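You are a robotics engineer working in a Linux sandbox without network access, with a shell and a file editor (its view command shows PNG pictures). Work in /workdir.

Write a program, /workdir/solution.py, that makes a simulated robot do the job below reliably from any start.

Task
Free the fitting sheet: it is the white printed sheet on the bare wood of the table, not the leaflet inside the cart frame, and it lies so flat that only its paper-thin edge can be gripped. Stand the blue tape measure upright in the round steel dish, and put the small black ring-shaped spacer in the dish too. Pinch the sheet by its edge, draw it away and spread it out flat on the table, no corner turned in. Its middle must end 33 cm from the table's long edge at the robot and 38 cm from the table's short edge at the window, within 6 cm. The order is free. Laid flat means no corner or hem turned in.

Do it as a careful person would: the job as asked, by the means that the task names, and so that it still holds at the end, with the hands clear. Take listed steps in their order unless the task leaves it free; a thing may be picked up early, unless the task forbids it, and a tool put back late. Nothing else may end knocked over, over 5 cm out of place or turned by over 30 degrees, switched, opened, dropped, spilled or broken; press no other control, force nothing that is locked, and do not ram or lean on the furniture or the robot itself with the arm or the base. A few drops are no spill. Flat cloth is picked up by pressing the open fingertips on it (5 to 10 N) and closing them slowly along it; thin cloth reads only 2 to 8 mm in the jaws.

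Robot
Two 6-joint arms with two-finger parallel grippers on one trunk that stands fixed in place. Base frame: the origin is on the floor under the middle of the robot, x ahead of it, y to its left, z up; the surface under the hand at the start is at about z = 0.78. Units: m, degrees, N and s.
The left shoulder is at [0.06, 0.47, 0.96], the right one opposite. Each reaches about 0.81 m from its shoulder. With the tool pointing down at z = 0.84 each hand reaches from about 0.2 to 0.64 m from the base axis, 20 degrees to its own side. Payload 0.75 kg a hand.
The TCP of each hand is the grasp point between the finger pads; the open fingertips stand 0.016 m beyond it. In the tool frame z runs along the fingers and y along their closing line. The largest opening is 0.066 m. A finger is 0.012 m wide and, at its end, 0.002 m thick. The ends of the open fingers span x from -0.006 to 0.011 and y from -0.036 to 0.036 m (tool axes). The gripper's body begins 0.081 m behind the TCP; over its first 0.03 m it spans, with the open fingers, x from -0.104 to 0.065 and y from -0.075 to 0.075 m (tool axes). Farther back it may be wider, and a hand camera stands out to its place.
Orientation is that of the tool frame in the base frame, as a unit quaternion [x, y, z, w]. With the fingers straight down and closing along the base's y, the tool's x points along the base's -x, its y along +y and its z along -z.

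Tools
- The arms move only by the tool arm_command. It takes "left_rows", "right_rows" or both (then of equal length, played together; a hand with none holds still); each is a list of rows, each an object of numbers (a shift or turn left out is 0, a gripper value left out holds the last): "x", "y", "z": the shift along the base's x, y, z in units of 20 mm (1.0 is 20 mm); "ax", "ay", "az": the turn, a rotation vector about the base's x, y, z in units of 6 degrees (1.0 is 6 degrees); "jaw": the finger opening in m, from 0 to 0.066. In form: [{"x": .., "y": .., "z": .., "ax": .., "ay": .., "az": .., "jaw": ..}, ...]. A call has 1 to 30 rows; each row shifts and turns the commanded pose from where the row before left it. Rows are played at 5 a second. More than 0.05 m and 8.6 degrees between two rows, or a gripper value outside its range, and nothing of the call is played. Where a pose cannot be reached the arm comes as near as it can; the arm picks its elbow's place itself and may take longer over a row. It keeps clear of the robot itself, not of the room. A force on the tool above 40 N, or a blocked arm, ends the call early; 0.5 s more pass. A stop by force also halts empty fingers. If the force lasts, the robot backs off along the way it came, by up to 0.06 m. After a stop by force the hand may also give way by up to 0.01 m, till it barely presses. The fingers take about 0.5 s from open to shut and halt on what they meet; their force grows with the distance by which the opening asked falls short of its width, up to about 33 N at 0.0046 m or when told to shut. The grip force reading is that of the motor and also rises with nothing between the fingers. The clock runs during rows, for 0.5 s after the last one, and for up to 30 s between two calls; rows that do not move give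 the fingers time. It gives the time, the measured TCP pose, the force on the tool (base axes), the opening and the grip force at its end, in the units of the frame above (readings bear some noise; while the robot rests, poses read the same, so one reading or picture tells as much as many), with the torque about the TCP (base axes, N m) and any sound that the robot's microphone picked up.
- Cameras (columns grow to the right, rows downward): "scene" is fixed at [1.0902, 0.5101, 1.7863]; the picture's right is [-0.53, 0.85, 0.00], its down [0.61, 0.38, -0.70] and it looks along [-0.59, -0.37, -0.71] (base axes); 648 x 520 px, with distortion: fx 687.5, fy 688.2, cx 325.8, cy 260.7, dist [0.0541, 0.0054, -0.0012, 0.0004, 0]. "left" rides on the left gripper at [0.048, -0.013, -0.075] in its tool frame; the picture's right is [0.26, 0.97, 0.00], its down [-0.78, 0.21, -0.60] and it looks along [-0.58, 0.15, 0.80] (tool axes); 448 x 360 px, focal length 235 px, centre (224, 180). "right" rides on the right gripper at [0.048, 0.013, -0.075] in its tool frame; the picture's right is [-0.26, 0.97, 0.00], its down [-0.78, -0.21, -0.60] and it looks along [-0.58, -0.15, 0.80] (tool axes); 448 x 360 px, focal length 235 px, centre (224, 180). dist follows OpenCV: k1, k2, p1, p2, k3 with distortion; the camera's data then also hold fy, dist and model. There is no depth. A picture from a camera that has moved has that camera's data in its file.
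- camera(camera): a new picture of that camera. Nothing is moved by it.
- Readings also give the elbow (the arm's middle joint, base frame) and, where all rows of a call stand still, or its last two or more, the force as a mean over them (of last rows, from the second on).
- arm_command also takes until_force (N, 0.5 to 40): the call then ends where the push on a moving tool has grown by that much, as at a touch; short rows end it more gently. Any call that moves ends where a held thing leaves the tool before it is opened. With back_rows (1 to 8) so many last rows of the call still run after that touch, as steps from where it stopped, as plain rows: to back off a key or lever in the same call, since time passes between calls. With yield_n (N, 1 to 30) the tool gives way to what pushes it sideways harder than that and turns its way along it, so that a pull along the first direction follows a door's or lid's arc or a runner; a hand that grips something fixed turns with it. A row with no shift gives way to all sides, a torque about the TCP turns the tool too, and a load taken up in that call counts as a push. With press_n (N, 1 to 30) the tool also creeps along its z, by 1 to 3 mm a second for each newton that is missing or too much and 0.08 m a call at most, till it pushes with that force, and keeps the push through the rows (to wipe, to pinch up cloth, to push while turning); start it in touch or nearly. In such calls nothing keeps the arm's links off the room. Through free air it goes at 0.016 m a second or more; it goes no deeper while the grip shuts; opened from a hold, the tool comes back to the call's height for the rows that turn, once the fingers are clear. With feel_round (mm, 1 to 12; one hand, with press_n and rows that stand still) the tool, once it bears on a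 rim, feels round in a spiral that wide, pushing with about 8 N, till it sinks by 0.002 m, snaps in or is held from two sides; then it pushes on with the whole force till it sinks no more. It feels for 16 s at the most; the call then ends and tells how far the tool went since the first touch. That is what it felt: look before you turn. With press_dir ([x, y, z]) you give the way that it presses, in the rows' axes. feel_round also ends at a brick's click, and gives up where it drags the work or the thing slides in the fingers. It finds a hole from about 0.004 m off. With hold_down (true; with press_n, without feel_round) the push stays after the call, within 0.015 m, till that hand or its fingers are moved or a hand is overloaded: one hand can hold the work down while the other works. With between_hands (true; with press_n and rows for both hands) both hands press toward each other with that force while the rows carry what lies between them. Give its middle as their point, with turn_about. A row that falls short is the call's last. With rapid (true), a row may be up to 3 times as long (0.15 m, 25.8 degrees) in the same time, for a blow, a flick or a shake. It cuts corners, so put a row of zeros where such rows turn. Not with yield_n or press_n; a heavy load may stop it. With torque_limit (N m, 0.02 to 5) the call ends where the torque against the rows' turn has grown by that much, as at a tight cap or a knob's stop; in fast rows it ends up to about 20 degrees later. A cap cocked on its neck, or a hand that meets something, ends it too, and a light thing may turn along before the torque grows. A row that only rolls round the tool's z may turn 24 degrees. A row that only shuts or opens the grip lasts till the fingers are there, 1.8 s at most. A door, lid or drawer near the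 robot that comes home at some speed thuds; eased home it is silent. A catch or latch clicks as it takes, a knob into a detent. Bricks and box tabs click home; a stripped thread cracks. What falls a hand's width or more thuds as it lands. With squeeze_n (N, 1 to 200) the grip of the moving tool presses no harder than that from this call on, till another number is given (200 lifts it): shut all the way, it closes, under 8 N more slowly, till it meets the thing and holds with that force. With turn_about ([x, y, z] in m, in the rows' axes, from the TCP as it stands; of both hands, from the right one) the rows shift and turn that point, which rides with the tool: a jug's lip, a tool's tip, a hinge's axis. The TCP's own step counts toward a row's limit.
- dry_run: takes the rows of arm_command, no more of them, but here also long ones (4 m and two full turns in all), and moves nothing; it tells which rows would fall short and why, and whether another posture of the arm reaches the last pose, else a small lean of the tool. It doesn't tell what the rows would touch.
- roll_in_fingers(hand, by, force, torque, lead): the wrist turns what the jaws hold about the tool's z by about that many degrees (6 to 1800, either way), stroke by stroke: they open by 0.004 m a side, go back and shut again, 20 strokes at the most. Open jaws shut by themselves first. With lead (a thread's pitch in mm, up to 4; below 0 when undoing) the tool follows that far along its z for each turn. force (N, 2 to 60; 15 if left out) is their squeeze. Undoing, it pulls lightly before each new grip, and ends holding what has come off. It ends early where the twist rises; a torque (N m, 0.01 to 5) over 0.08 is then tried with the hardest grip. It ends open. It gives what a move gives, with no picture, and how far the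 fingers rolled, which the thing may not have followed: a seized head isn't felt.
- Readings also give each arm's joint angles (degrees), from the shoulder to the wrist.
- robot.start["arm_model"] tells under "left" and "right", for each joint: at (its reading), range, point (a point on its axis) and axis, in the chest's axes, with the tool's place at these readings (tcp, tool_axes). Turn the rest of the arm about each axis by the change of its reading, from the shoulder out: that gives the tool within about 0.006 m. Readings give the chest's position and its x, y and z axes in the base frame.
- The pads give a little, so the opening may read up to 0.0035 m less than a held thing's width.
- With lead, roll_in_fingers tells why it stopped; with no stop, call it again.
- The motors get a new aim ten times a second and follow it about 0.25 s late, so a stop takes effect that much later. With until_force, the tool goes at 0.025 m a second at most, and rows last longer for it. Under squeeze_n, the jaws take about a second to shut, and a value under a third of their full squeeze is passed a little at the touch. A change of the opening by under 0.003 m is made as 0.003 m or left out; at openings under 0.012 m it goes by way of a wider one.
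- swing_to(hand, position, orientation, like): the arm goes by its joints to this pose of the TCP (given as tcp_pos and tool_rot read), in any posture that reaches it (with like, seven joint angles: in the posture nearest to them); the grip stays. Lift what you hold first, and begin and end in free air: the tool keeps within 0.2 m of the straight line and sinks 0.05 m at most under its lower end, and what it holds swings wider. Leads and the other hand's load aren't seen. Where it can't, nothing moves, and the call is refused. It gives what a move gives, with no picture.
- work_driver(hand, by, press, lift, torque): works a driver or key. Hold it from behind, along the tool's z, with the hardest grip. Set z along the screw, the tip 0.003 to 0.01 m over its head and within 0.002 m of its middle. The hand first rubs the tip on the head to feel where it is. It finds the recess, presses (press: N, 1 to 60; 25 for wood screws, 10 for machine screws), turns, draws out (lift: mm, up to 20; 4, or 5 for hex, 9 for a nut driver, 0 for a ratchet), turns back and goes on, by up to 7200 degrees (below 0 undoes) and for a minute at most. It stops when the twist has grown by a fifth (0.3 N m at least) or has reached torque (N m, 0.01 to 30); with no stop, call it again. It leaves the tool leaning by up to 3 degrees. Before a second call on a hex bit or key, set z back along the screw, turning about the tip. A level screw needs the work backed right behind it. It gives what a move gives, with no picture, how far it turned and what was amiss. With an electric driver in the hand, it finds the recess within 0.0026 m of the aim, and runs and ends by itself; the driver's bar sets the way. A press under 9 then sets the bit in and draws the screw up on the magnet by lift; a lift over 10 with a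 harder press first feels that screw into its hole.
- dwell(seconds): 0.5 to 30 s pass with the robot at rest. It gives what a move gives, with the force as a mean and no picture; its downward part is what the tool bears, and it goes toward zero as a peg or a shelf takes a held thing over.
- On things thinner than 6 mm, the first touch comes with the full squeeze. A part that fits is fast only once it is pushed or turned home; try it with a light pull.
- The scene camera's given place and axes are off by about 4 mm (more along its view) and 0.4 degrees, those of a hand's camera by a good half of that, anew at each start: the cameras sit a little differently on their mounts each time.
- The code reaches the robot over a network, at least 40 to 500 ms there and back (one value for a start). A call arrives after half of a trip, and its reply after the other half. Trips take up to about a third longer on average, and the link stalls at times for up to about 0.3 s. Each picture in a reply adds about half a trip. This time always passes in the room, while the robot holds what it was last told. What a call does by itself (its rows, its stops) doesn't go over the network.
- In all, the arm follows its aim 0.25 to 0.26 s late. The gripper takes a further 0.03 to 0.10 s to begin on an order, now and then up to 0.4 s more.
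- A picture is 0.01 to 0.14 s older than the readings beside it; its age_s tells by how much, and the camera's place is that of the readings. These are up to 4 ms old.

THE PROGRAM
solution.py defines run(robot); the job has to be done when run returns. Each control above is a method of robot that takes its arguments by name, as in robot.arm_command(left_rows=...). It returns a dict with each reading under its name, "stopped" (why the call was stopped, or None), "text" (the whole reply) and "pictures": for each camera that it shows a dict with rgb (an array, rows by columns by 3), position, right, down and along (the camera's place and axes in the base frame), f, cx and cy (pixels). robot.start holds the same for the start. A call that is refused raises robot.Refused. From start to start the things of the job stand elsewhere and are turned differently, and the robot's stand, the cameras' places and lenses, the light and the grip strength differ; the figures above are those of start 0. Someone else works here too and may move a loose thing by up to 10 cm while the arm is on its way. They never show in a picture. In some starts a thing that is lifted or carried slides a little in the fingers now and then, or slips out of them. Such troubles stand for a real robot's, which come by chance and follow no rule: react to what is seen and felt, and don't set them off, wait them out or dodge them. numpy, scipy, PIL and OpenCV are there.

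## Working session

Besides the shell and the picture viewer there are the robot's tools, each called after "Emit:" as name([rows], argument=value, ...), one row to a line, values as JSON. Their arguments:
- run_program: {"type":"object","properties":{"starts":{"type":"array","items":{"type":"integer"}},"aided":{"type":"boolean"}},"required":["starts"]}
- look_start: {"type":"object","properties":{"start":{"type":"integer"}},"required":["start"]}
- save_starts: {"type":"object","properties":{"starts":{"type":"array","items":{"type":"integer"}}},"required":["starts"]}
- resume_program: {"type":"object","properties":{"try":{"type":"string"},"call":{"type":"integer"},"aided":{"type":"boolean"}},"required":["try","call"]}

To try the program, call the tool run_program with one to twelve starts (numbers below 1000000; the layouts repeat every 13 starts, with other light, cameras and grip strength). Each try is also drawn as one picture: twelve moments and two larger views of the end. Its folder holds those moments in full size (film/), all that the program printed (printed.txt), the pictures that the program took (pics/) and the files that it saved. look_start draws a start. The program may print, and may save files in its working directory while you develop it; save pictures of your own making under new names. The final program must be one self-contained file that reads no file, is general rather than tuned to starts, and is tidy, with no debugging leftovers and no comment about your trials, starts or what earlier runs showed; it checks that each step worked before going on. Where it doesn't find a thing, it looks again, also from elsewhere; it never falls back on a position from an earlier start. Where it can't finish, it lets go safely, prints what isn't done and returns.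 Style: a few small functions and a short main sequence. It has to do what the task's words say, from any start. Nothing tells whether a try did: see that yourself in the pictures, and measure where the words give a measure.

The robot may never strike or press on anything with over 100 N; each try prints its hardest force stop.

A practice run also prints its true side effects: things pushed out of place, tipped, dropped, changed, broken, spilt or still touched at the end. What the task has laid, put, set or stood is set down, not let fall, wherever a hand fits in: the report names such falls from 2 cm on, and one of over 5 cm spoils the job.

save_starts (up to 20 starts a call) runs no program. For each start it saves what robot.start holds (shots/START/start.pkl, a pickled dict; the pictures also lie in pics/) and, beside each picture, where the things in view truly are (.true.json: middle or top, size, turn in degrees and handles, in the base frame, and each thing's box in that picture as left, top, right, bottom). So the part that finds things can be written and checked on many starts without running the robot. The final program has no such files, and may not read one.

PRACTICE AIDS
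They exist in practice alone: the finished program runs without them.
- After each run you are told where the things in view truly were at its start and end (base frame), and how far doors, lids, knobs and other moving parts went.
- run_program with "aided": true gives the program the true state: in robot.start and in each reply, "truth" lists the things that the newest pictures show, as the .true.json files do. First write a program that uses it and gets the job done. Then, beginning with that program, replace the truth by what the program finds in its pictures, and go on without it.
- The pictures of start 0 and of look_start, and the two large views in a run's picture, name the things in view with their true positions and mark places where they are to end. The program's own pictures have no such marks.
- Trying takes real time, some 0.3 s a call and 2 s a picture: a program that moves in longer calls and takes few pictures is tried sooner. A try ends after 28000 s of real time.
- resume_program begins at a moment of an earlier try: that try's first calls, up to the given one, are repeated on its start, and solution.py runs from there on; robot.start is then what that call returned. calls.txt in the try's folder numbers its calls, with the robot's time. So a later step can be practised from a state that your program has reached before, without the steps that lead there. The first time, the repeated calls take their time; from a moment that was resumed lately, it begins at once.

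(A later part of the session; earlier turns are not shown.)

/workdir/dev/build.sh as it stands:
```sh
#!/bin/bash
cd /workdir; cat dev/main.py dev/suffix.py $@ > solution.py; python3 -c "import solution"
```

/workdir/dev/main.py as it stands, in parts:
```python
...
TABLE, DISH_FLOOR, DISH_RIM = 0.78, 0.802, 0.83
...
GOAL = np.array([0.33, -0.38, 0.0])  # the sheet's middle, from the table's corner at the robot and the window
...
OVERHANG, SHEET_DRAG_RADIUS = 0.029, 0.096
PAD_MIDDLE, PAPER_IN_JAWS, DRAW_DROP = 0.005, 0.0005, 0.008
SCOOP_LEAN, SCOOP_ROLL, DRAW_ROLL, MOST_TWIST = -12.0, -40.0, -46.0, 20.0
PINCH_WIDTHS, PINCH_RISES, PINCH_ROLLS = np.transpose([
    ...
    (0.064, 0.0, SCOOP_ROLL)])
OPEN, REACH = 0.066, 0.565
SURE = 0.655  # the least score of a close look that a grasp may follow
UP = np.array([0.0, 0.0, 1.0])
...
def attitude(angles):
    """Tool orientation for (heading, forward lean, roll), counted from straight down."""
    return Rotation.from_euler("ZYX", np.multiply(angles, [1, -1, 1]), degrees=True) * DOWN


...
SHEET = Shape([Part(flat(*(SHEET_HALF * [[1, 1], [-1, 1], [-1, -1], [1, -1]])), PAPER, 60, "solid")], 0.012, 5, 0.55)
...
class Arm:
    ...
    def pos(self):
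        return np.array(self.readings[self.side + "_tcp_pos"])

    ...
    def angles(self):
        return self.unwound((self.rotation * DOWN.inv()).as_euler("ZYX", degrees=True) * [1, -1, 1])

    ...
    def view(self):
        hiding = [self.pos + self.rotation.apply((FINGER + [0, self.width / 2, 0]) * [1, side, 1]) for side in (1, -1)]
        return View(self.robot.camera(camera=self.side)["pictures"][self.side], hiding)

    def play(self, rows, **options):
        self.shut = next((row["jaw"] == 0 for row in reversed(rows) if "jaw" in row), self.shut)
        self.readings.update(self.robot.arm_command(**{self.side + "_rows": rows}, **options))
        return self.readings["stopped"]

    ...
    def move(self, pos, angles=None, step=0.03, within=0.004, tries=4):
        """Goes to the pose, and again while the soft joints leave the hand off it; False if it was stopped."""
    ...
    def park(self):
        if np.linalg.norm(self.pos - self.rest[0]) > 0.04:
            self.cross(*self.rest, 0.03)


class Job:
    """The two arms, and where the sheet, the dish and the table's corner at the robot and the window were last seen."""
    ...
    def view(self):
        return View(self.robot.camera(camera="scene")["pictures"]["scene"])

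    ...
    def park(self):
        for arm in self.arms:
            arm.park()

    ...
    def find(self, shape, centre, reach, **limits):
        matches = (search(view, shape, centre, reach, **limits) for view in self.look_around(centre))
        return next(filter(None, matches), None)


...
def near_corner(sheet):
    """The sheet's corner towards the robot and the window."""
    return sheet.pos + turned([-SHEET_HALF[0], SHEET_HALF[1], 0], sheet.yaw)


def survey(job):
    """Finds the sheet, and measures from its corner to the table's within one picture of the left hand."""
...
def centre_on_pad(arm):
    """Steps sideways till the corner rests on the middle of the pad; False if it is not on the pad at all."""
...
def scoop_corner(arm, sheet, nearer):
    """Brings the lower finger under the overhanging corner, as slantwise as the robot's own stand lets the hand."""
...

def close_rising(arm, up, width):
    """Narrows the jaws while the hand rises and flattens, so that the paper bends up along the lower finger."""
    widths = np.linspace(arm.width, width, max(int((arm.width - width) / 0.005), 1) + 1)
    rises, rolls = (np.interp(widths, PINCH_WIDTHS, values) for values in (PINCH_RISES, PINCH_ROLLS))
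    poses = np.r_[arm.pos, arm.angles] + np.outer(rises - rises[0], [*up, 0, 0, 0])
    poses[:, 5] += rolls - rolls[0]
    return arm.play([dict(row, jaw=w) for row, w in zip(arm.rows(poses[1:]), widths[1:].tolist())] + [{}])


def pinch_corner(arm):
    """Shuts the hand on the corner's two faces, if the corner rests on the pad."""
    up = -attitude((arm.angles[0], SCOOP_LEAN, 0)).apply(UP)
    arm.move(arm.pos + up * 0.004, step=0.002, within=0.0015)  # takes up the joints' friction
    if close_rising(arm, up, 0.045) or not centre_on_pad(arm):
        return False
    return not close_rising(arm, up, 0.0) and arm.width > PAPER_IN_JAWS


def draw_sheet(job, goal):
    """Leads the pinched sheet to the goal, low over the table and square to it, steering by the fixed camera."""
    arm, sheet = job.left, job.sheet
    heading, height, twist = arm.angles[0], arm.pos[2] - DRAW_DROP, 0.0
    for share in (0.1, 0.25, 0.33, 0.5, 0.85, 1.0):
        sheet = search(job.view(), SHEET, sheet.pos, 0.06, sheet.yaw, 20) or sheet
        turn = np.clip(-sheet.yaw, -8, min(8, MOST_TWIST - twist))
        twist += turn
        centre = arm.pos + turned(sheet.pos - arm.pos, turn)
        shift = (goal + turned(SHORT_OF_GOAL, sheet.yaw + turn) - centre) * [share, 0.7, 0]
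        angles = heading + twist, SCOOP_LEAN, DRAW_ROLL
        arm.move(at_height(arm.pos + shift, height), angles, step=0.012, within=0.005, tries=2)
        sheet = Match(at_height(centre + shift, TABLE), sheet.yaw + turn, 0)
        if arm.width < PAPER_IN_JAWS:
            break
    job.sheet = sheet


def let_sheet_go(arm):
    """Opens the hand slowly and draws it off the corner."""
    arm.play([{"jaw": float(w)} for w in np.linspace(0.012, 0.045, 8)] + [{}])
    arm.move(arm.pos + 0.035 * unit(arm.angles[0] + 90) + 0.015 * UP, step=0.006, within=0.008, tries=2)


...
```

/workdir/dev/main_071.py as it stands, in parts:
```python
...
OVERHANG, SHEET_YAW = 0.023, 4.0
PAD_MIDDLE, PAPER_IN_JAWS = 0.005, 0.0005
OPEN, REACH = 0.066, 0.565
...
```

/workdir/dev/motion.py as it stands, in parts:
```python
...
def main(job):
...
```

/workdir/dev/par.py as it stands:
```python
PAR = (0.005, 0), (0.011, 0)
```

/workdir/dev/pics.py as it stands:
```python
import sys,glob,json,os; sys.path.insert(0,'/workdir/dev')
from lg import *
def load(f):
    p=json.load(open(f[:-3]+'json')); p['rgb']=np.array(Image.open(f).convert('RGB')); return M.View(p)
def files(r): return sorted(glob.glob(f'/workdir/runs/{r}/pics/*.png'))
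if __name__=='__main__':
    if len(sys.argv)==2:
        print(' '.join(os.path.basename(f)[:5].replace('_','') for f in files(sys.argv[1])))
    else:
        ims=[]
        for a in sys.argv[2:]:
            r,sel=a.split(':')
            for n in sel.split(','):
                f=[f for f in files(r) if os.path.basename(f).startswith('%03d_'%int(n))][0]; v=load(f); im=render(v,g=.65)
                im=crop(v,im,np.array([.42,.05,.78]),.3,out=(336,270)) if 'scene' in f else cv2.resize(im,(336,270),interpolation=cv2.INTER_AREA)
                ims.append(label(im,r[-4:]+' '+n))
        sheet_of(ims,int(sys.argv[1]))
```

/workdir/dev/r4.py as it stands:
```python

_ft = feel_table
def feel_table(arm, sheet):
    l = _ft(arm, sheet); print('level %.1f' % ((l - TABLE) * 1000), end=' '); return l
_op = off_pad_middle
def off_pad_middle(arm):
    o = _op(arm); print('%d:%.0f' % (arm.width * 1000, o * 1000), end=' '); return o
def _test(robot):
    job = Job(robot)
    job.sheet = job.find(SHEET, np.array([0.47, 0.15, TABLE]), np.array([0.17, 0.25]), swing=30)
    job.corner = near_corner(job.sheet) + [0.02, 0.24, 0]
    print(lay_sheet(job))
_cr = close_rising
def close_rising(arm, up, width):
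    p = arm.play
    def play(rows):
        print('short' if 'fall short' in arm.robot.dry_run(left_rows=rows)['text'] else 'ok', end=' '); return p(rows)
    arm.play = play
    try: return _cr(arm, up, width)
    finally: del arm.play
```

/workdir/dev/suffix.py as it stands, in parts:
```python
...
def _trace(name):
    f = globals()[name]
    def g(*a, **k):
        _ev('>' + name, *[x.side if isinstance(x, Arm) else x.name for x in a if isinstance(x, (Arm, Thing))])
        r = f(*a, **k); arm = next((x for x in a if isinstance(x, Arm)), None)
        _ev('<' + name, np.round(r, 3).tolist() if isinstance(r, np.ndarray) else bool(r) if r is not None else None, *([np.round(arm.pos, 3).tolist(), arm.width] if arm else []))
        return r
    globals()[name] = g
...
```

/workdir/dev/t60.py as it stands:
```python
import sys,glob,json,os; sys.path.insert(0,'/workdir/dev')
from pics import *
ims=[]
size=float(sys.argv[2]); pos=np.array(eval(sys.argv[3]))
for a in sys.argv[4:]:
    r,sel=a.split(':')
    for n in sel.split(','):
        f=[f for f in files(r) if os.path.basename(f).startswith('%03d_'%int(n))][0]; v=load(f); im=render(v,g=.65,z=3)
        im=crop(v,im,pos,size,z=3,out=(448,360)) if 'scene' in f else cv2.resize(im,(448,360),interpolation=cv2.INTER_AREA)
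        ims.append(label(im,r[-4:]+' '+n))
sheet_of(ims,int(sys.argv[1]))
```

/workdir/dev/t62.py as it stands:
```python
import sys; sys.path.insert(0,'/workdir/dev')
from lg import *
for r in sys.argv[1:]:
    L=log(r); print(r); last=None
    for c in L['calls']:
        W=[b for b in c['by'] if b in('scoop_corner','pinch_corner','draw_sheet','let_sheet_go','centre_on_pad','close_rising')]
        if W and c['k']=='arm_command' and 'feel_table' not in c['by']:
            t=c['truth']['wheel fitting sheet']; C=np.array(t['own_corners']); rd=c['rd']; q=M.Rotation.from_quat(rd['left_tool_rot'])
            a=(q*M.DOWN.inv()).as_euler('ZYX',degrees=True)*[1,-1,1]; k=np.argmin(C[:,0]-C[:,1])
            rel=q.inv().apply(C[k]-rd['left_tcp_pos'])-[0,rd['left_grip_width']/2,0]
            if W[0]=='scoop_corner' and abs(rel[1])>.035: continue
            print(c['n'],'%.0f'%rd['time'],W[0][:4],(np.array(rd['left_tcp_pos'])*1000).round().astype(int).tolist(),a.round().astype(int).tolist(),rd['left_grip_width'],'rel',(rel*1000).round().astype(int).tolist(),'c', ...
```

```bash
cd /workdir && sed -i 's/PAD_MIDDLE, PAPER_IN_JAWS, DRAW_DROP = 0.005, 0.0005, 0.008/PAD_MIDDLE, PAPER_IN_JAWS, DRAW_DROP = 0.005, 0.0005, 0.012/' dev/main.py && python3 - <<'E'
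s=open('/workdir/dev/main_107.py').read()
a=s.index('def pinch_corner(arm):'); b=s.index('def draw_sheet(')
open('/workdir/dev/r7.py','w').write('\n'+s[a:b]+'''
_trace('pinch_corner')
def _test(robot):
    job = Job(robot)
    job.sheet = job.find(SHEET, np.array([0.47, 0.15, TABLE]), np.array([0.17, 0.25]), swing=30)
    job.corner = near_corner(job.sheet) + [0.02, 0.24, 0]
    survey(job)
    goal = job.corner + GOAL
    if scoop_corner(job.left, job.sheet, -0.001) and pinch_corner(job.left):
        draw_sheet(job, goal)
    let_sheet_go(job.left)
    job.park(); job.view()
''')
E
dev/build.sh dev/r7.py
```

```text
(no output)
```

Emit:
resume_program(try="108_start3038", call=214, aided=true)

```text
start 3038: the program ran to its end; ended at 374 s after 62 calls; force stops 0; side effects: none; picture: runs/119_start3038/film.png
truly, at the start (base frame, m): tape measure middle [0.349, 0.247, 0.814], turned -165.0 degrees; parts dish top [0.38, -0.14, 0.802], turned 90.0 degrees; wheel spacer middle [0.364, 0.129, 0.791], turned -128.0 degrees; wheel fitting sheet middle [0.415, 0.135, 0.78], its own corners [[0.533, 0.001, 0.78], [0.513, 0.284, 0.78], [0.297, 0.269, 0.78], [0.317, -0.014, 0.78]], 100% lying open; assembly table right end top [0.61, 0.14, 0.78], turned 90.0 degrees; steel parts dish middle [0.38, -0.14, 0.809], turned 90.0 degrees; lock nut middle [0.513, -0.218, 0.849], turned 90.0 degrees; lock nut middle [0.333, -0.542, 0.849], turned 90.0 degrees
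truly, at the end (base frame, m): tape measure middle [0.394, -0.138, 0.836], turned 88.0 degrees; wheel spacer middle [0.346, -0.131, 0.813], turned 156.0 degrees; wheel fitting sheet middle [0.599, 0.175, 0.78], its own corners [[0.645, 0.003, 0.78], [0.753, 0.266, 0.78], [0.553, 0.348, 0.78], [0.445, 0.085, 0.78]], 100% lying open; assembly table right end top [0.61, 0.14, 0.78], turned 90.0 degrees; steel parts dish middle [0.38, -0.14, 0.809], turned 90.0 degrees; lock nut middle [0.513, -0.218, 0.849], turned 90.0 degrees; lock nut middle [0.333, -0.542, 0.849], turned 90.0 degrees
sur+ sco+ pin+ dra stops 0
```

```bash
cd /workdir && python3 dev/t62.py 119_start3038 | grep -v -E "scoo" | tail -16
```

```text
37 340 pinc [250, 250, 800] [21, -12, -40] 0.0657 rel [2, 0, -12] c [0.354, 0.146] yaw 5 [0, 0, 8, 0]
38 341 pinc [250, 251, 800] [21, -11, -40] 0.0657 rel [2, -1, -11] c [0.354, 0.146] yaw 5 [0, 0, 8, 0]
39 343 pinc [250, 252, 808] [21, -11, -40] 0.0452 rel [2, -1, -15] c [0.354, 0.146] yaw 5 [0, 0, 26, 0]
41 345 pinc [250, 254, 822] [21, -12, -39] 0.0284 rel [0, -1, -9] c [0.355, 0.144] yaw 5 [0, 0, 41, 0]
42 347 pinc [253, 256, 834] [21, -12, -39] 0.0135 rel [0, -4, -8] c [0.356, 0.143] yaw 5 [0, 1, 58, 0]
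43 348 pinc [254, 256, 838] [21, -11, -40] 0.0013 rel [0, -2, -9] c [0.357, 0.14] yaw 4 [0, 2, 66, 0]
45 350 draw [278, 269, 832] [16, -12, -47] 0.0013 rel [-1, -3, -10] c [0.367, 0.14] yaw -4 [0, 2, 60, 0]
46 351 draw [278, 270, 827] [15, -12, -46] 0.0013 rel [-1, -2, -10] c [0.368, 0.139] yaw -4 [0, 2, 54, 0]
48 353 draw [328, 277, 825] [19, -12, -46] 0.0013 rel [-4, -3, -10] c [0.396, 0.136] yaw -15 [0, 10, 52, 0]
50 355 draw [379, 284, 826] [27, -12, -46] 0.0013 rel [-5, -2, -9] c [0.449, 0.144] yaw -15 [0, 10, 52, 0]
52 357 draw [434, 288, 826] [35, -12, -46] 0.0013 rel [-9, -3, -7] c [0.496, 0.143] yaw -18 [0, 6, 51, 0]
54 359 draw [488, 296, 824] [41, -12, -46] 0.0013 rel [-10, -2, -6] c [0.528, 0.146] yaw -29 [0, 43, 47, 0]
56 361 draw [548, 325, 826] [41, -12, -46] 0.0013 rel [-11, -3, -6] c [0.599, 0.177] yaw -23 [0, 5, 50, 0]
57 364 let_ [548, 325, 826] [41, -12, -46] 0.0455 rel [-28, 17, 18] c [0.599, 0.175] yaw -22 [0, 0, 0, 0]
58 366 let_ [527, 351, 827] [42, -13, -45] 0.0455 rel [-28, -7, 43] c [0.599, 0.175] yaw -22 [0, 0, 0, 0]
59 368 let_ [525, 352, 842] [41, -12, -46] 0.0455 rel [-31, 3, 54] c [0.599, 0.175] yaw -22 [0, 0, 0, 0]
```

```bash
cd /workdir && echo "PINCH_ROLLS = np.array([-46, -50, -50, -46, -40.])" > dev/par.py; dev/build.sh dev/r4.py dev/par.py
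```

```text
(no output)
```

Emit:
resume_program(try="108_start3040", call=202, aided=true)

```text
start 3040: the program ran to its end; ended at 293 s after 67 calls; force stops 0; side effects: none; picture: runs/120_start3040/film.png
truly, at the start (base frame, m): tape measure middle [0.435, 0.221, 0.814], turned 177.0 degrees; parts dish top [0.38, -0.14, 0.802], turned 90.0 degrees; wheel spacer middle [0.332, 0.072, 0.791], turned 63.0 degrees; wheel fitting sheet middle [0.415, 0.135, 0.78], its own corners [[0.533, 0.001, 0.78], [0.513, 0.284, 0.78], [0.297, 0.269, 0.78], [0.317, -0.014, 0.78]], 100% lying open; assembly table right end top [0.61, 0.14, 0.78], turned 90.0 degrees; steel parts dish middle [0.38, -0.14, 0.809], turned 90.0 degrees; lock nut middle [0.512, -0.218, 0.849], turned 90.0 degrees
truly, at the end (base frame, m): tape measure middle [0.406, -0.134, 0.836], turned 92.0 degrees; wheel spacer middle [0.349, -0.13, 0.813], turned -1.0 degrees; wheel fitting sheet middle [0.57, 0.168, 0.78], its own corners [[0.68, 0.028, 0.78], [0.676, 0.312, 0.78], [0.46, 0.308, 0.78], [0.464, 0.025, 0.78]], 100% lying open; assembly table right end top [0.61, 0.14, 0.78], turned 90.0 degrees; steel parts dish middle [0.38, -0.14, 0.809], turned 90.0 degrees; lock nut middle [0.512, -0.218, 0.849], turned 90.0 degrees; lock nut middle [0.333, -0.542, 0.849], turned 90.0 degrees
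level 13.7 ok 45:7 45:1 ok True
sur+ bri+ sco+ pin+ dra lie+ stops 0
```

Emit:
resume_program(try="108_start3036", call=168, aided=true)

```text
start 3036: the program ran to its end; ended at 271 s after 64 calls; force stops 0; side effects: none; picture: runs/121_start3036/film.png
truly, at the start (base frame, m): tape measure middle [0.456, 0.156, 0.814], turned 43.0 degrees; parts dish top [0.38, -0.14, 0.802], turned 90.0 degrees; wheel spacer middle [0.474, 0.057, 0.791], turned -69.0 degrees; wheel fitting sheet middle [0.415, 0.135, 0.78], its own corners [[0.533, 0.001, 0.78], [0.513, 0.284, 0.78], [0.297, 0.269, 0.78], [0.317, -0.014, 0.78]], 100% lying open; assembly table right end top [0.61, 0.14, 0.78], turned 90.0 degrees; steel parts dish middle [0.38, -0.14, 0.809], turned 90.0 degrees; lock nut middle [0.512, -0.218, 0.849], turned 90.0 degrees; tow handle middle [0.763, 0.4, 0.793], turned 90.0 degrees
truly, at the end (base frame, m): tape measure middle [0.387, -0.137, 0.836], turned -93.0 degrees; parts dish top [0.38, -0.142, 0.802], turned 88.0 degrees; wheel spacer middle [0.341, -0.143, 0.813], turned -121.0 degrees; wheel fitting sheet middle [0.57, 0.142, 0.78], its own corners [[0.676, -0.001, 0.78], [0.68, 0.283, 0.78], [0.464, 0.285, 0.78], [0.46, 0.001, 0.78]], 100% lying open; assembly table right end top [0.61, 0.14, 0.78], turned 90.0 degrees; steel parts dish middle [0.38, -0.142, 0.809], turned 88.0 degrees; lock nut middle [0.512, -0.218, 0.849], turned 90.0 degrees
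level -3.5 ok 44:9 44:4 ok True
sur+ bri+ sco+ pin+ dra lie+ stops 0
```

Emit:
resume_program(try="087_start3001", call=139, aided=true)

```text
start 3001: the program ran to its end; ended at 262 s after 88 calls; force stops 0; side effects: none; picture: runs/122_start3001/film.png
truly, at the start (base frame, m): tape measure middle [0.435, 0.221, 0.814], turned 177.0 degrees; parts dish top [0.38, -0.14, 0.802], turned 90.0 degrees; wheel spacer middle [0.332, 0.072, 0.791], turned 63.0 degrees; wheel fitting sheet middle [0.415, 0.135, 0.78], its own corners [[0.533, 0.001, 0.78], [0.513, 0.284, 0.78], [0.297, 0.269, 0.78], [0.317, -0.014, 0.78]], 100% lying open; assembly table right end top [0.61, 0.14, 0.78], turned 90.0 degrees; steel parts dish middle [0.38, -0.14, 0.809], turned 90.0 degrees; lock nut middle [0.513, -0.218, 0.849], turned 90.0 degrees
truly, at the end (base frame, m): tape measure middle [0.395, -0.136, 0.836], turned 91.0 degrees; wheel spacer middle [0.354, -0.135, 0.813], turned 0.0 degrees; wheel fitting sheet middle [0.576, 0.159, 0.78], its own corners [[0.684, 0.017, 0.78], [0.684, 0.301, 0.78], [0.468, 0.301, 0.78], [0.468, 0.017, 0.78]], 100% lying open; assembly table right end top [0.61, 0.14, 0.78], turned 90.0 degrees; steel parts dish middle [0.38, -0.14, 0.809], turned 90.0 degrees; lock nut middle [0.513, -0.218, 0.849], turned 90.0 degrees
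level 13.5 ok 44:5 ok True
sur+ sli sur+ bri+ sco+ pin+ dra lie+ stops 0
```

```bash
cd /workdir && for r in 120_start3040 121_start3036 122_start3001; do echo $r; python3 dev/t62.py $r | grep -v -E "scoo|let_" | tail -10; done
```

```text
120_start3040
38 266 pinc [285, 266, 810] [33, -12, -40] 0.0659 rel [12, 21, -15] c [0.351, 0.157] yaw 0 [0, 0, 10, -1]
40 268 clos [293, 266, 824] [33, -11, -47] 0.045 rel [19, 22, -24] c [0.351, 0.157] yaw 0 [0, 0, 32, -1]
42 269 cent [287, 263, 823] [33, -12, -47] 0.045 rel [17, 21, -17] c [0.354, 0.15] yaw 1 [0, 0, 27, -1]
45 272 clos [286, 268, 851] [34, -12, -46] 0.0014 rel [15, 20, -10] c [0.355, 0.151] yaw -1 [0, 4, 67, 0]
47 273 draw [309, 272, 847] [35, -11, -47] 0.0014 rel [16, 20, -10] c [0.37, 0.147] yaw -6 [0, 15, 62, -1]
48 274 draw [310, 273, 839] [35, -12, -46] 0.0014 rel [16, 21, -10] c [0.371, 0.147] yaw -6 [0, 9, 54, -1]
50 276 draw [357, 279, 840] [42, -12, -46] 0.0014 rel [15, 21, -10] c [0.428, 0.158] yaw -2 [0, 18, 55, 0]
52 277 draw [401, 282, 838] [43, -12, -46] 0.0014 rel [14, 19, -10] c [0.477, 0.163] yaw -1 [0, 19, 54, 0]
54 279 draw [451, 283, 838] [43, -12, -46] 0.0014 rel [12, 18, -10] c [0.533, 0.167] yaw 1 [0, 19, 55, 0]
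56 281 draw [490, 286, 838] [41, -12, -46] 0.0014 rel [12, 16, -8] c [0.571, 0.168] yaw -0 [0, 19, 55, 0]
121_start3036
36 244 clos [258, 256, 806] [18, -10, -47] 0.0448 rel [4, -9, -19] c [0.355, 0.141] yaw 1 [0, 0, 30, 0]
38 245 cent [252, 256, 805] [18, -11, -46] 0.0448 rel [-1, -9, -18] c [0.355, 0.141] yaw 2 [0, 0, 27, -1]
41 248 clos [254, 259, 834] [18, -12, -46] 0.0018 rel [-9, -11, -13] c [0.357, 0.136] yaw 0 [0, 1, 67, 1]
43 250 draw [276, 265, 827] [19, -11, -46] 0.0018 rel [-10, -10, -12] c [0.372, 0.135] yaw -6 [0, 8, 60, 0]
44 250 draw [276, 265, 822] [18, -12, -46] 0.0018 rel [-9, -11, -13] c [0.372, 0.134] yaw -6 [0, 5, 56, 0]
46 252 draw [323, 264, 821] [24, -12, -46] 0.0018 rel [-8, -11, -12] c [0.426, 0.138] yaw -3 [0, 10, 55, 0]
48 254 draw [368, 265, 821] [27, -12, -46] 0.0018 rel [-8, -11, -12] c [0.476, 0.144] yaw -1 [0, 10, 55, 0]
50 256 draw [418, 264, 821] [27, -12, -46] 0.0018 rel [-7, -10, -13] c [0.526, 0.144] yaw -0 [0, 9, 54, 0]
52 258 draw [459, 264, 821] [26, -12, -46] 0.0018 rel [-7, -9, -13] c [0.562, 0.143] yaw -1 [0, 9, 55, 0]
54 259 draw [466, 264, 822] [27, -12, -46] 0.0018 rel [-6, -9, -13] c [0.57, 0.142] yaw -1 [0, 9, 55, 0]
122_start3001
60 234 pinc [279, 256, 809] [34, -12, -40] 0.0657 rel [10, 21, -16] c [0.348, 0.151] yaw 1 [0, 0, 10, -1]
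62 236 clos [290, 254, 824] [34, -12, -47] 0.0448 rel [20, 23, -29] c [0.349, 0.151] yaw 1 [0, 0, 35, 0]
65 238 clos [289, 261, 849] [34, -13, -47] 0.0015 rel [17, 21, -26] c [0.346, 0.152] yaw -2 [0, 7, 75, -1]
67 240 draw [313, 257, 846] [35, -11, -47] 0.0015 rel [19, 18, -26] c [0.367, 0.145] yaw -5 [0, 16, 73, -1]
68 240 draw [313, 260, 837] [36, -12, -46] 0.0015 rel [19, 19, -26] c [0.368, 0.146] yaw -5 [0, 12, 65, -1]
70 242 draw [360, 264, 836] [40, -12, -46] 0.0015 rel [18, 19, -26] c [0.421, 0.153] yaw -2 [0, 16, 64, 0]
72 244 draw [410, 263, 837] [42, -12, -46] 0.0015 rel [16, 17, -26] c [0.479, 0.157] yaw 0 [0, 16, 65, 0]
74 246 draw [460, 267, 836] [40, -12, -46] 0.0015 rel [15, 16, -24] c [0.531, 0.159] yaw 0 [0, 16, 64, 0]
76 248 draw [500, 267, 837] [39, -12, -46] 0.0015 rel [14, 14, -24] c [0.572, 0.159] yaw 0 [0, 14, 66, 0]
78 249 draw [506, 268, 836] [38, -12, -46] 0.0015 rel [15, 14, -23] c [0.577, 0.158] yaw -1 [0, 12, 65, 0]
```

```bash
cd /workdir && python3 - <<'E'
s=open('dev/main.py').read()
a=s.index('def close_rising('); b=s.index('def draw_sheet(')
new='''def close_rising(arm, up, width):
    """Narrows the jaws while the hand rises, so that the paper bends up along the lower finger."""
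    widths = np.linspace(arm.width, width, max(int((arm.width - width) / 0.005), 1) + 1)
    steps = np.outer(np.diff(np.interp(widths, *PINCH_RISE)), up / 0.02)
    return arm.play([dict(zip("xyz", step), jaw=w) for step, w in zip(steps.tolist(), widths[1:].tolist())] + [{}])


def pinch_corner(arm):
    """Lays the hand flatter, lest the corner slide off the pad, and shuts it on the corner's two faces."""
    heading = arm.angles[0]
    up = -attitude((heading, SCOOP_LEAN, 0)).apply(UP)
    arm.move(arm.pos + up * 0.008, (heading, SCOOP_LEAN, PINCH_ROLL), step=0.002, within=0.0015)
    if close_rising(arm, up, 0.045) or not centre_on_pad(arm):
        return False
    return not close_rising(arm, up, 0.0) and arm.width > PAPER_IN_JAWS


'''
s=s[:a]+new+s[b:]
a=s.index('SCOOP_LEAN, SCOOP_ROLL, DRAW_ROLL'); b=s.index('OPEN, REACH =')
s=s[:a]+'''SCOOP_LEAN, SCOOP_ROLL, PINCH_ROLL, DRAW_ROLL, MOST_TWIST = -12.0, -40.0, -50.0, -46.0, 20.0
PINCH_RISE = (0, 0.014, 0.028, 0.045, 0.064), (0.036, 0.033, 0.022, 0.008, 0)  # openings, and the hand's rise at them
'''+s[b:]
open('dev/main.py','w').write(s)
E
dev/build.sh dev/r4.py; awk 'length>120' dev/main.py
```

```text
(no output)
```

Emit:
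resume_program(try="108_start3040", call=202, aided=true)

```text
start 3040: the program ran to its end; ended at 291 s after 64 calls; force stops 0; side effects: none; picture: runs/123_start3040/film.png
truly, at the start (base frame, m): tape measure middle [0.435, 0.221, 0.814], turned 177.0 degrees; parts dish top [0.38, -0.14, 0.802], turned 90.0 degrees; wheel spacer middle [0.332, 0.072, 0.791], turned 63.0 degrees; wheel fitting sheet middle [0.415, 0.135, 0.78], its own corners [[0.533, 0.001, 0.78], [0.513, 0.284, 0.78], [0.297, 0.269, 0.78], [0.317, -0.014, 0.78]], 100% lying open; assembly table right end top [0.61, 0.14, 0.78], turned 90.0 degrees; steel parts dish middle [0.38, -0.14, 0.809], turned 90.0 degrees; lock nut middle [0.512, -0.218, 0.849], turned 90.0 degrees
truly, at the end (base frame, m): tape measure middle [0.406, -0.134, 0.836], turned 92.0 degrees; wheel spacer middle [0.349, -0.13, 0.813], turned -1.0 degrees; wheel fitting sheet middle [0.572, 0.158, 0.78], its own corners [[0.681, 0.017, 0.78], [0.68, 0.301, 0.78], [0.464, 0.3, 0.78], [0.465, 0.016, 0.78]], 100% lying open; assembly table right end top [0.61, 0.14, 0.78], turned 90.0 degrees; steel parts dish middle [0.38, -0.14, 0.809], turned 90.0 degrees; lock nut middle [0.512, -0.218, 0.849], turned 90.0 degrees; lock nut middle [0.333, -0.542, 0.849], turned 90.0 degrees
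level 13.7 ok 45:-4 45:-2 ok True
sur+ bri+ sco+ pin+ dra lie+ stops 0
```

Emit:
resume_program(try="108_start3036", call=168, aided=true)

```text
start 3036: the program ran to its end; ended at 271 s after 64 calls; force stops 0; side effects: none; picture: runs/124_start3036/film.png
truly, at the start (base frame, m): tape measure middle [0.456, 0.156, 0.814], turned 43.0 degrees; parts dish top [0.38, -0.14, 0.802], turned 90.0 degrees; wheel spacer middle [0.474, 0.057, 0.791], turned -69.0 degrees; wheel fitting sheet middle [0.415, 0.135, 0.78], its own corners [[0.533, 0.001, 0.78], [0.513, 0.284, 0.78], [0.297, 0.269, 0.78], [0.317, -0.014, 0.78]], 100% lying open; assembly table right end top [0.61, 0.14, 0.78], turned 90.0 degrees; steel parts dish middle [0.38, -0.14, 0.809], turned 90.0 degrees; lock nut middle [0.512, -0.218, 0.849], turned 90.0 degrees; tow handle middle [0.763, 0.4, 0.793], turned 90.0 degrees
truly, at the end (base frame, m): tape measure middle [0.387, -0.137, 0.836], turned -93.0 degrees; parts dish top [0.38, -0.142, 0.802], turned 88.0 degrees; wheel spacer middle [0.341, -0.143, 0.813], turned -121.0 degrees; wheel fitting sheet middle [0.572, 0.144, 0.78], its own corners [[0.678, 0.0, 0.78], [0.682, 0.284, 0.78], [0.466, 0.287, 0.78], [0.462, 0.003, 0.78]], 100% lying open; assembly table right end top [0.61, 0.14, 0.78], turned 90.0 degrees; steel parts dish middle [0.38, -0.142, 0.809], turned 88.0 degrees; lock nut middle [0.512, -0.218, 0.849], turned 90.0 degrees
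level -4.1 ok 44:5 ok True
sur+ bri+ sco+ pin+ dra lie+ stops 0
```

Emit:
resume_program(try="108_start3038", call=214, aided=true)

```text
start 3038: the program ran to its end; ended at 372 s after 65 calls; force stops 0; side effects: none; picture: runs/125_start3038/film.png
truly, at the start (base frame, m): tape measure middle [0.349, 0.247, 0.814], turned -165.0 degrees; parts dish top [0.38, -0.14, 0.802], turned 90.0 degrees; wheel spacer middle [0.364, 0.129, 0.791], turned -128.0 degrees; wheel fitting sheet middle [0.415, 0.135, 0.78], its own corners [[0.533, 0.001, 0.78], [0.513, 0.284, 0.78], [0.297, 0.269, 0.78], [0.317, -0.014, 0.78]], 100% lying open; assembly table right end top [0.61, 0.14, 0.78], turned 90.0 degrees; steel parts dish middle [0.38, -0.14, 0.809], turned 90.0 degrees; lock nut middle [0.513, -0.218, 0.849], turned 90.0 degrees; lock nut middle [0.333, -0.542, 0.849], turned 90.0 degrees
truly, at the end (base frame, m): tape measure middle [0.394, -0.138, 0.836], turned 88.0 degrees; wheel spacer middle [0.346, -0.131, 0.813], turned 156.0 degrees; wheel fitting sheet middle [0.567, 0.155, 0.78], its own corners [[0.677, 0.014, 0.78], [0.672, 0.298, 0.78], [0.457, 0.295, 0.78], [0.461, 0.011, 0.78]], 100% lying open; assembly table right end top [0.61, 0.14, 0.78], turned 90.0 degrees; steel parts dish middle [0.38, -0.14, 0.809], turned 90.0 degrees; lock nut middle [0.513, -0.218, 0.849], turned 90.0 degrees; lock nut middle [0.333, -0.542, 0.849], turned 90.0 degrees
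level 1.8 ok 44:1 ok True
sur+ bri+ sco+ pin+ dra lie+ stops 0
```

```bash
cd /workdir && for r in 123_start3040 124_start3036 125_start3038; do echo $r; python3 dev/t62.py $r | grep -v -E "let_" | tail -15 | head -12; done
```

```text
123_start3040
30 259 scoo [282, 268, 805] [33, -12, -40] 0.0659 rel [9, 20, -9] c [0.351, 0.157] yaw 0 [0, 0, 1, -1]
31 260 scoo [284, 266, 805] [33, -12, -40] 0.0659 rel [11, 21, -14] c [0.351, 0.157] yaw 0 [0, 0, 4, -1]
32 262 pinc [291, 264, 816] [33, -11, -50] 0.0659 rel [15, 21, -25] c [0.351, 0.157] yaw 0 [0, 0, 14, -1]
33 263 pinc [286, 267, 812] [33, -12, -50] 0.0659 rel [12, 21, -20] c [0.351, 0.157] yaw 0 [0, 0, 6, -1]
34 264 pinc [284, 268, 810] [33, -13, -49] 0.0659 rel [10, 21, -18] c [0.351, 0.157] yaw 0 [0, 0, 3, -1]
35 265 pinc [283, 268, 809] [33, -13, -49] 0.0659 rel [10, 20, -16] c [0.351, 0.157] yaw 0 [0, 0, 2, -1]
37 266 clos [284, 270, 818] [33, -12, -50] 0.045 rel [13, 21, -20] c [0.351, 0.157] yaw 0 [0, 0, 21, -1]
39 268 cent [285, 272, 818] [33, -12, -50] 0.045 rel [15, 22, -19] c [0.351, 0.157] yaw 0 [0, 0, 20, -1]
42 270 clos [289, 276, 841] [33, -13, -49] 0.0014 rel [18, 22, -15] c [0.352, 0.158] yaw -2 [0, 5, 58, 0]
44 272 draw [312, 276, 837] [33, -11, -48] 0.0014 rel [17, 21, -15] c [0.377, 0.158] yaw -3 [0, 9, 54, 0]
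45 272 draw [311, 279, 830] [34, -12, -46] 0.0014 rel [17, 21, -14] c [0.376, 0.159] yaw -2 [0, 8, 47, 0]
47 274 draw [359, 279, 829] [36, -12, -46] 0.0014 rel [15, 21, -14] c [0.43, 0.162] yaw -1 [0, 7, 47, 0]
124_start3036
29 238 scoo [241, 282, 787] [19, -12, -40] 0.0661 rel [-3, -30, 7] c [0.354, 0.141] yaw 2 [0, 0, -1, -1]
30 239 scoo [243, 279, 787] [18, -12, -40] 0.0661 rel [-2, -27, 6] c [0.354, 0.141] yaw 2 [0, 0, -1, -1]
32 240 scoo [245, 268, 788] [18, -12, -40] 0.0661 rel [-4, -18, -1] c [0.354, 0.141] yaw 2 [0, 0, -1, -1]
34 241 scoo [252, 257, 788] [18, -12, -40] 0.0661 rel [0, -10, -11] c [0.354, 0.141] yaw 2 [0, 0, 2, -1]
35 243 pinc [258, 255, 796] [18, -12, -50] 0.0661 rel [5, -10, -16] c [0.354, 0.141] yaw 2 [0, 0, 10, -1]
36 244 pinc [254, 257, 796] [18, -12, -50] 0.0661 rel [1, -10, -14] c [0.354, 0.141] yaw 2 [0, 0, 7, -1]
38 246 clos [251, 258, 798] [18, -13, -49] 0.0448 rel [-1, -10, -16] c [0.354, 0.141] yaw 2 [0, 0, 19, -1]
41 249 clos [253, 260, 825] [18, -14, -49] 0.0014 rel [-1, -10, -18] c [0.354, 0.141] yaw 1 [0, 2, 63, 0]
43 250 draw [278, 266, 819] [16, -11, -47] 0.0014 rel [-1, -9, -19] c [0.371, 0.141] yaw -3 [0, 4, 57, 0]
44 251 draw [276, 267, 813] [16, -12, -46] 0.0014 rel [1, -13, -19] c [0.371, 0.141] yaw -3 [0, 5, 54, 0]
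46 253 draw [325, 267, 811] [20, -12, -46] 0.0014 rel [2, -13, -18] c [0.421, 0.143] yaw -3 [0, 13, 52, 0]
48 255 draw [372, 264, 813] [22, -12, -46] 0.0014 rel [4, -13, -18] c [0.479, 0.149] yaw 3 [0, 15, 55, 0]
125_start3038
31 335 scoo [248, 261, 794] [23, -12, -40] 0.0657 rel [-2, -6, -1] c [0.355, 0.146] yaw 4 [0, 0, -2, 0]
32 336 scoo [247, 259, 793] [23, -12, -40] 0.0657 rel [-3, -6, -3] c [0.355, 0.146] yaw 4 [0, 0, -2, 0]
34 337 scoo [252, 252, 795] [23, -12, -40] 0.0657 rel [0, -1, -10] c [0.355, 0.146] yaw 4 [0, 0, 2, 0]
35 338 scoo [252, 249, 794] [23, -12, -40] 0.0657 rel [-1, 0, -14] c [0.355, 0.146] yaw 4 [0, 0, 4, 0]
36 339 scoo [252, 250, 794] [23, -12, -40] 0.0657 rel [-1, 0, -13] c [0.355, 0.146] yaw 4 [0, 0, 3, 0]
37 341 pinc [260, 247, 802] [23, -12, -50] 0.0657 rel [4, 1, -22] c [0.355, 0.146] yaw 4 [0, 0, 11, 0]
38 342 pinc [255, 251, 802] [23, -12, -50] 0.0657 rel [1, 0, -16] c [0.355, 0.146] yaw 4 [0, 0, 7, 0]
40 344 clos [252, 253, 804] [23, -13, -49] 0.0449 rel [-1, 0, -18] c [0.355, 0.146] yaw 4 [0, 0, 18, 0]
43 347 clos [254, 256, 830] [23, -13, -49] 0.0017 rel [-3, -2, -14] c [0.357, 0.143] yaw 3 [0, 1, 59, 1]
45 349 draw [276, 265, 824] [20, -11, -47] 0.0017 rel [-3, -3, -15] c [0.368, 0.143] yaw -3 [0, 5, 55, 0]
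46 350 draw [276, 266, 819] [19, -12, -46] 0.0017 rel [-2, -3, -15] c [0.367, 0.141] yaw -4 [0, 4, 50, 0]
48 352 draw [325, 268, 818] [24, -12, -46] 0.0017 rel [-3, -2, -15] c [0.42, 0.147] yaw -3 [0, 13, 48, 0]
```

```bash
cd /workdir && python3 - <<'E'
s=open('dev/main.py').read()
s=s.replace("SCOOP_LEAN, SCOOP_ROLL, PINCH_ROLL, DRAW_ROLL, MOST_TWIST = -12.0, -40.0, -50.0, -46.0, 20.0","SCOOP_LEAN, SCOOP_ROLL, PINCH_ROLL, MOST_TWIST = -12.0, -40.0, -50.0, 20.0")
s=s.replace("PAD_MIDDLE, PAPER_IN_JAWS, DRAW_DROP = 0.005, 0.0005, 0.012","PAD_MIDDLE, PAPER_IN_JAWS = 0.005, 0.0005")
s=s.replace("arm.angles[0], arm.pos[2] - DRAW_DROP, 0.0","arm.angles[0], arm.pos[2], 0.0")
s=s.replace("angles = heading + twist, SCOOP_LEAN, DRAW_ROLL","angles = heading + twist, SCOOP_LEAN, PINCH_ROLL")
open('dev/main.py','w').write(s)
E
grep -n DRAW_ dev/main.py; dev/build.sh dev/r4.py
```

```text
(no output)
```

Emit:
resume_program(try="087_start3002", call=166, aided=true)

```text
start 3002: the program ran to its end; ended at 283 s after 86 calls; force stops 0; side effects: none; picture: runs/126_start3002/film.png
truly, at the start (base frame, m): tape measure middle [0.423, 0.082, 0.814], turned -57.0 degrees; parts dish top [0.38, -0.14, 0.802], turned 90.0 degrees; wheel spacer middle [0.459, 0.16, 0.791], turned 158.0 degrees; wheel fitting sheet middle [0.415, 0.135, 0.78], its own corners [[0.533, 0.001, 0.78], [0.513, 0.284, 0.78], [0.297, 0.269, 0.78], [0.317, -0.014, 0.78]], 100% lying open; assembly table right end top [0.61, 0.14, 0.78], turned 90.0 degrees; steel parts dish middle [0.38, -0.14, 0.809], turned 90.0 degrees; lock nut middle [0.513, -0.218, 0.849], turned 90.0 degrees
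truly, at the end (base frame, m): tape measure middle [0.392, -0.127, 0.836], turned -89.0 degrees; wheel spacer middle [0.336, -0.131, 0.813], turned 69.0 degrees; wheel fitting sheet middle [0.573, 0.154, 0.78], its own corners [[0.677, 0.009, 0.78], [0.684, 0.293, 0.78], [0.468, 0.299, 0.78], [0.461, 0.015, 0.78]], 100% lying open; assembly table right end top [0.61, 0.14, 0.78], turned 90.0 degrees; steel parts dish middle [0.376, -0.14, 0.809], turned 87.0 degrees; lock nut middle [0.513, -0.218, 0.849], turned 90.0 degrees; lock nut middle [0.333, -0.542, 0.849], turned 90.0 degrees
level -0.4 ok 45:3 ok True
sur+ sli sur+ bri+ sco+ pin+ dra lie+ stops 0
```

Emit:
resume_program(try="087_start3007", call=163, aided=true)

```text
start 3007: the program ran to its end; ended at 271 s after 78 calls; force stops 0; side effects: none; picture: runs/127_start3007/film.png
truly, at the start (base frame, m): tape measure middle [0.485, 0.204, 0.814], turned 78.0 degrees; parts dish top [0.38, -0.09, 0.802], turned 90.0 degrees; wheel spacer middle [0.473, 0.061, 0.791], turned 145.0 degrees; wheel fitting sheet middle [0.415, 0.185, 0.78], its own corners [[0.533, 0.051, 0.78], [0.513, 0.334, 0.78], [0.297, 0.319, 0.78], [0.317, 0.036, 0.78]], 100% lying open; assembly table right end top [0.61, 0.19, 0.78], turned 90.0 degrees; steel parts dish middle [0.38, -0.09, 0.809], turned 90.0 degrees; lock nut middle [0.512, -0.168, 0.849], turned 90.0 degrees
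truly, at the end (base frame, m): tape measure middle [0.393, -0.087, 0.836], turned 90.0 degrees; wheel spacer middle [0.351, -0.087, 0.813], turned 78.0 degrees; wheel fitting sheet middle [0.575, 0.191, 0.78], its own corners [[0.685, 0.05, 0.78], [0.682, 0.334, 0.78], [0.466, 0.332, 0.78], [0.469, 0.048, 0.78]], 100% lying open; assembly table right end top [0.61, 0.19, 0.78], turned 90.0 degrees; steel parts dish middle [0.38, -0.09, 0.809], turned 90.0 degrees; lock nut middle [0.512, -0.168, 0.849], turned 90.0 degrees
level 2.5 ok 45:-2 ok True
sur+ sli sur+ bri+ sco+ pin+ dra lie+ stops 0
```

Emit:
resume_program(try="087_start3001", call=139, aided=true)

```text
start 3001: the program ran to its end; ended at 256 s after 82 calls; force stops 0; side effects: none; picture: runs/128_start3001/film.png
truly, at the start (base frame, m): tape measure middle [0.435, 0.221, 0.814], turned 177.0 degrees; parts dish top [0.38, -0.14, 0.802], turned 90.0 degrees; wheel spacer middle [0.332, 0.072, 0.791], turned 63.0 degrees; wheel fitting sheet middle [0.415, 0.135, 0.78], its own corners [[0.533, 0.001, 0.78], [0.513, 0.284, 0.78], [0.297, 0.269, 0.78], [0.317, -0.014, 0.78]], 100% lying open; assembly table right end top [0.61, 0.14, 0.78], turned 90.0 degrees; steel parts dish middle [0.38, -0.14, 0.809], turned 90.0 degrees; lock nut middle [0.513, -0.218, 0.849], turned 90.0 degrees
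truly, at the end (base frame, m): tape measure middle [0.395, -0.136, 0.836], turned 91.0 degrees; wheel spacer middle [0.354, -0.135, 0.813], turned 0.0 degrees; wheel fitting sheet middle [0.572, 0.157, 0.78], its own corners [[0.682, 0.017, 0.78], [0.677, 0.301, 0.78], [0.461, 0.297, 0.78], [0.466, 0.013, 0.78]], 100% lying open; assembly table right end top [0.61, 0.14, 0.78], turned 90.0 degrees; steel parts dish middle [0.38, -0.14, 0.809], turned 90.0 degrees; lock nut middle [0.513, -0.218, 0.849], turned 90.0 degrees
level 13.4 ok 44:-5 44:-2 ok True
sur+ sli sur+ bri+ sco+ pin+ dra lie+ stops 0
```

```bash
cd /workdir && for r in 126_start3002 127_start3007 128_start3001; do echo $r; python3 dev/t62.py $r | grep -v -E "scoo" | tail -13; done
```

```text
126_start3002
58 255 pinc [264, 257, 800] [22, -12, -50] 0.066 rel [1, -4, -17] c [0.358, 0.144] yaw 0 [0, 0, 9, -1]
60 257 clos [260, 259, 800] [22, -13, -49] 0.0452 rel [-1, -4, -18] c [0.358, 0.144] yaw 0 [0, 0, 18, -1]
63 260 clos [262, 261, 828] [22, -14, -49] 0.0015 rel [0, -6, -19] c [0.357, 0.143] yaw 1 [0, 1, 64, 1]
65 261 draw [285, 265, 834] [23, -11, -51] 0.0015 rel [0, -5, -19] c [0.379, 0.148] yaw -1 [0, 8, 69, 0]
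66 262 draw [285, 264, 829] [23, -12, -50] 0.0015 rel [0, -5, -19] c [0.38, 0.147] yaw 0 [0, 3, 64, 0]
68 263 draw [334, 268, 828] [23, -12, -50] 0.0015 rel [1, -5, -19] c [0.425, 0.147] yaw -3 [0, 8, 63, 0]
70 265 draw [381, 266, 829] [25, -12, -50] 0.0015 rel [1, -5, -19] c [0.475, 0.149] yaw -1 [0, 7, 65, 0]
72 267 draw [433, 267, 826] [25, -12, -50] 0.0015 rel [1, -4, -20] c [0.528, 0.151] yaw -0 [0, 6, 61, 0]
74 268 draw [474, 271, 827] [24, -12, -50] 0.0015 rel [2, -4, -20] c [0.566, 0.153] yaw -2 [0, 8, 63, 0]
76 270 draw [482, 271, 828] [24, -12, -50] 0.0015 rel [2, -5, -20] c [0.573, 0.153] yaw -2 [0, 7, 64, 0]
77 273 let_ [482, 271, 828] [24, -12, -50] 0.0455 rel [-5, -4, -13] c [0.573, 0.154] yaw -2 [0, 0, 41, 0]
78 275 let_ [471, 302, 831] [24, -13, -49] 0.0455 rel [-8, 15, 34] c [0.573, 0.154] yaw -2 [0, 0, 0, 0]
79 277 let_ [468, 304, 843] [24, -12, -50] 0.0455 rel [-11, 21, 44] c [0.573, 0.154] yaw -2 [0, 0, 0, 0]
127_start3007
127_start3007
51 246 pinc [272, 317, 802] [26, -12, -50] 0.0656 rel [20, -10, -10] c [0.353, 0.191] yaw 2 [0, 0, 16, -1]
53 247 clos [269, 318, 805] [26, -13, -49] 0.0454 rel [18, -9, -13] c [0.353, 0.191] yaw 2 [0, 0, 27, -1]
56 250 clos [272, 320, 833] [26, -14, -49] 0.0016 rel [16, -5, -7] c [0.356, 0.19] yaw 1 [0, 1, 65, 0]
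58 251 draw [295, 322, 838] [25, -11, -50] 0.0016 rel [15, -7, -7] c [0.373, 0.188] yaw -3 [0, 9, 70, 0]
60 253 draw [345, 323, 831] [28, -12, -50] 0.0016 rel [16, -6, -6] c [0.427, 0.188] yaw -2 [0, 8, 62, 0]
62 255 draw [394, 324, 833] [29, -12, -50] 0.0016 rel [17, -5, -5] c [0.477, 0.191] yaw -1 [0, 9, 63, 0]
64 257 draw [442, 325, 833] [30, -12, -50] 0.0016 rel [16, -4, -4] c [0.528, 0.193] yaw 1 [0, 9, 61, 0]
66 258 draw [483, 324, 833] [30, -12, -50] 0.0016 rel [16, -3, -2] c [0.568, 0.192] yaw 0 [0, 10, 59, 0]
68 259 draw [492, 323, 834] [30, -12, -50] 0.0016 rel [16, -3, -3] c [0.576, 0.191] yaw 0 [0, 8, 60, 0]
69 262 let_ [492, 323, 834] [29, -12, -50] 0.0454 rel [11, -1, 4] c [0.576, 0.191] yaw 1 [0, 0, 37, 0]
70 264 let_ [476, 353, 837] [30, -14, -50] 0.0454 rel [6, 15, 49] c [0.575, 0.191] yaw 1 [0, 0, 0, 0]
71 264 let_ [475, 354, 848] [29, -12, -50] 0.0454 rel [4, 22, 56] c [0.575, 0.191] yaw 1 [0, 0, 0, 0]
128_start3001
53 228 pinc [286, 260, 813] [34, -12, -50] 0.0657 rel [13, 21, -23] c [0.349, 0.152] yaw 0 [0, 0, 9, -1]
55 230 clos [281, 263, 812] [34, -13, -49] 0.0448 rel [12, 22, -23] c [0.349, 0.152] yaw 0 [0, 0, 17, -1]
57 232 cent [284, 266, 812] [34, -13, -49] 0.0448 rel [16, 23, -21] c [0.349, 0.152] yaw 0 [0, 0, 16, -1]
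60 234 clos [287, 271, 838] [34, -13, -49] 0.0015 rel [22, 23, -17] c [0.354, 0.156] yaw 1 [0, 6, 56, 0]
62 236 draw [310, 267, 844] [33, -11, -51] 0.0015 rel [21, 22, -16] c [0.37, 0.147] yaw -3 [0, 7, 60, 0]
63 236 draw [310, 268, 838] [34, -12, -50] 0.0015 rel [21, 22, -16] c [0.371, 0.146] yaw -2 [0, 4, 55, 0]
65 238 draw [358, 267, 838] [36, -12, -50] 0.0015 rel [17, 19, -15] c [0.408, 0.136] yaw -10 [0, 12, 57, 0]
67 240 draw [408, 274, 836] [44, -12, -50] 0.0015 rel [16, 19, -17] c [0.478, 0.153] yaw -1 [0, 13, 56, 0]
69 242 draw [454, 270, 837] [46, -12, -50] 0.0015 rel [15, 18, -17] c [0.53, 0.154] yaw 1 [0, 12, 56, 0]
71 244 draw [496, 274, 836] [44, -12, -49] 0.0015 rel [13, 16, -16] c [0.572, 0.157] yaw 0 [0, 12, 56, 0]
73 246 let_ [497, 274, 836] [44, -12, -50] 0.0452 rel [4, 18, -11] c [0.572, 0.157] yaw 1 [0, 0, 34, 0]
74 248 let_ [474, 298, 840] [44, -13, -49] 0.0452 rel [-4, 29, 34] c [0.572, 0.157] yaw 1 [0, 0, 0, 0]
75 249 let_ [472, 299, 852] [44, -12, -50] 0.0452 rel [-6, 37, 42] c [0.572, 0.157] yaw 1 [0, 0, 0, 0]
```

```bash
cd /workdir && cp dev/main.py dev/main_128.py; sed -n 84,102p runs/107_start3040/calls.txt | tr '\n' ';'; python3 - <<'E'
import pickle
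L=pickle.load(open('runs/108_start3040/log.pkl','rb'))
print(L['calls'][80]['truth']['tape measure'])
for r in ('069_start111','082_start114','083_start2011'):
    L=pickle.load(open(f'runs/{r}/log.pkl','rb'))
    c=next(c for c in L['calls'] if c['truth']['tape measure'] and c['truth']['tape measure']['tilt']>80)
    print(r,c['n'],c['truth']['tape measure'],L['calls'][-1]['truth']['tape measure']['centre'])
E
python3 dev/t60.py 2 .07 "[.458,.167,.80]" 107_start3040:110,117,126,147
```

```text
84 83.8 s camera;85 85.3 s arm_command;86 86.7 s arm_command;87 87.8 s arm_command;88 88.8 s arm_command;89 90.8 s arm_command;90 91.5 s arm_command;91 92.5 s arm_command;92 93.9 s arm_command;93 95.2 s arm_command;94 97.2 s arm_command;95 97.2 s camera;96 97.5 s camera;97 99.0 s arm_command;98 101.2 s arm_command;99 102.2 s arm_command;100 103.1 s arm_command;101 103.2 s camera;102 104.7 s arm_command;{'name': 'tape measure', 'centre': [0.435, 0.221, 0.814], 'size': [0.072, 0.032, 0.067], 'yaw': 177.0, 'tilt': 0, 'foot_top_z': [0.78, 0.847]}
069_start111 308 {'name': 'tape measure', 'centre': [0.299, 0.024, 0.796], 'size': [0.072, 0.032, 0.067], 'yaw': -99.0, 'tilt': 90, 'foot_top_z': [0.78, 0.812]} [0.299, 0.024, 0.796]
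082_start114 173 {'name': 'tape measure', 'centre': [0.404, -0.078, 0.818], 'size': [0.072, 0.032, 0.067], 'yaw': -112.0, 'tilt': 90, 'foot_top_z': [0.802, 0.834]} [0.397, -0.088, 0.818]
083_start2011 105 {'name': 'tape measure', 'centre': [0.421, 0.026, 0.796], 'size': [0.072, 0.032, 0.067], 'yaw': 129.0, 'tilt': 90, 'foot_top_z': [0.78, 0.812]} [0.421, 0.026, 0.796]
```

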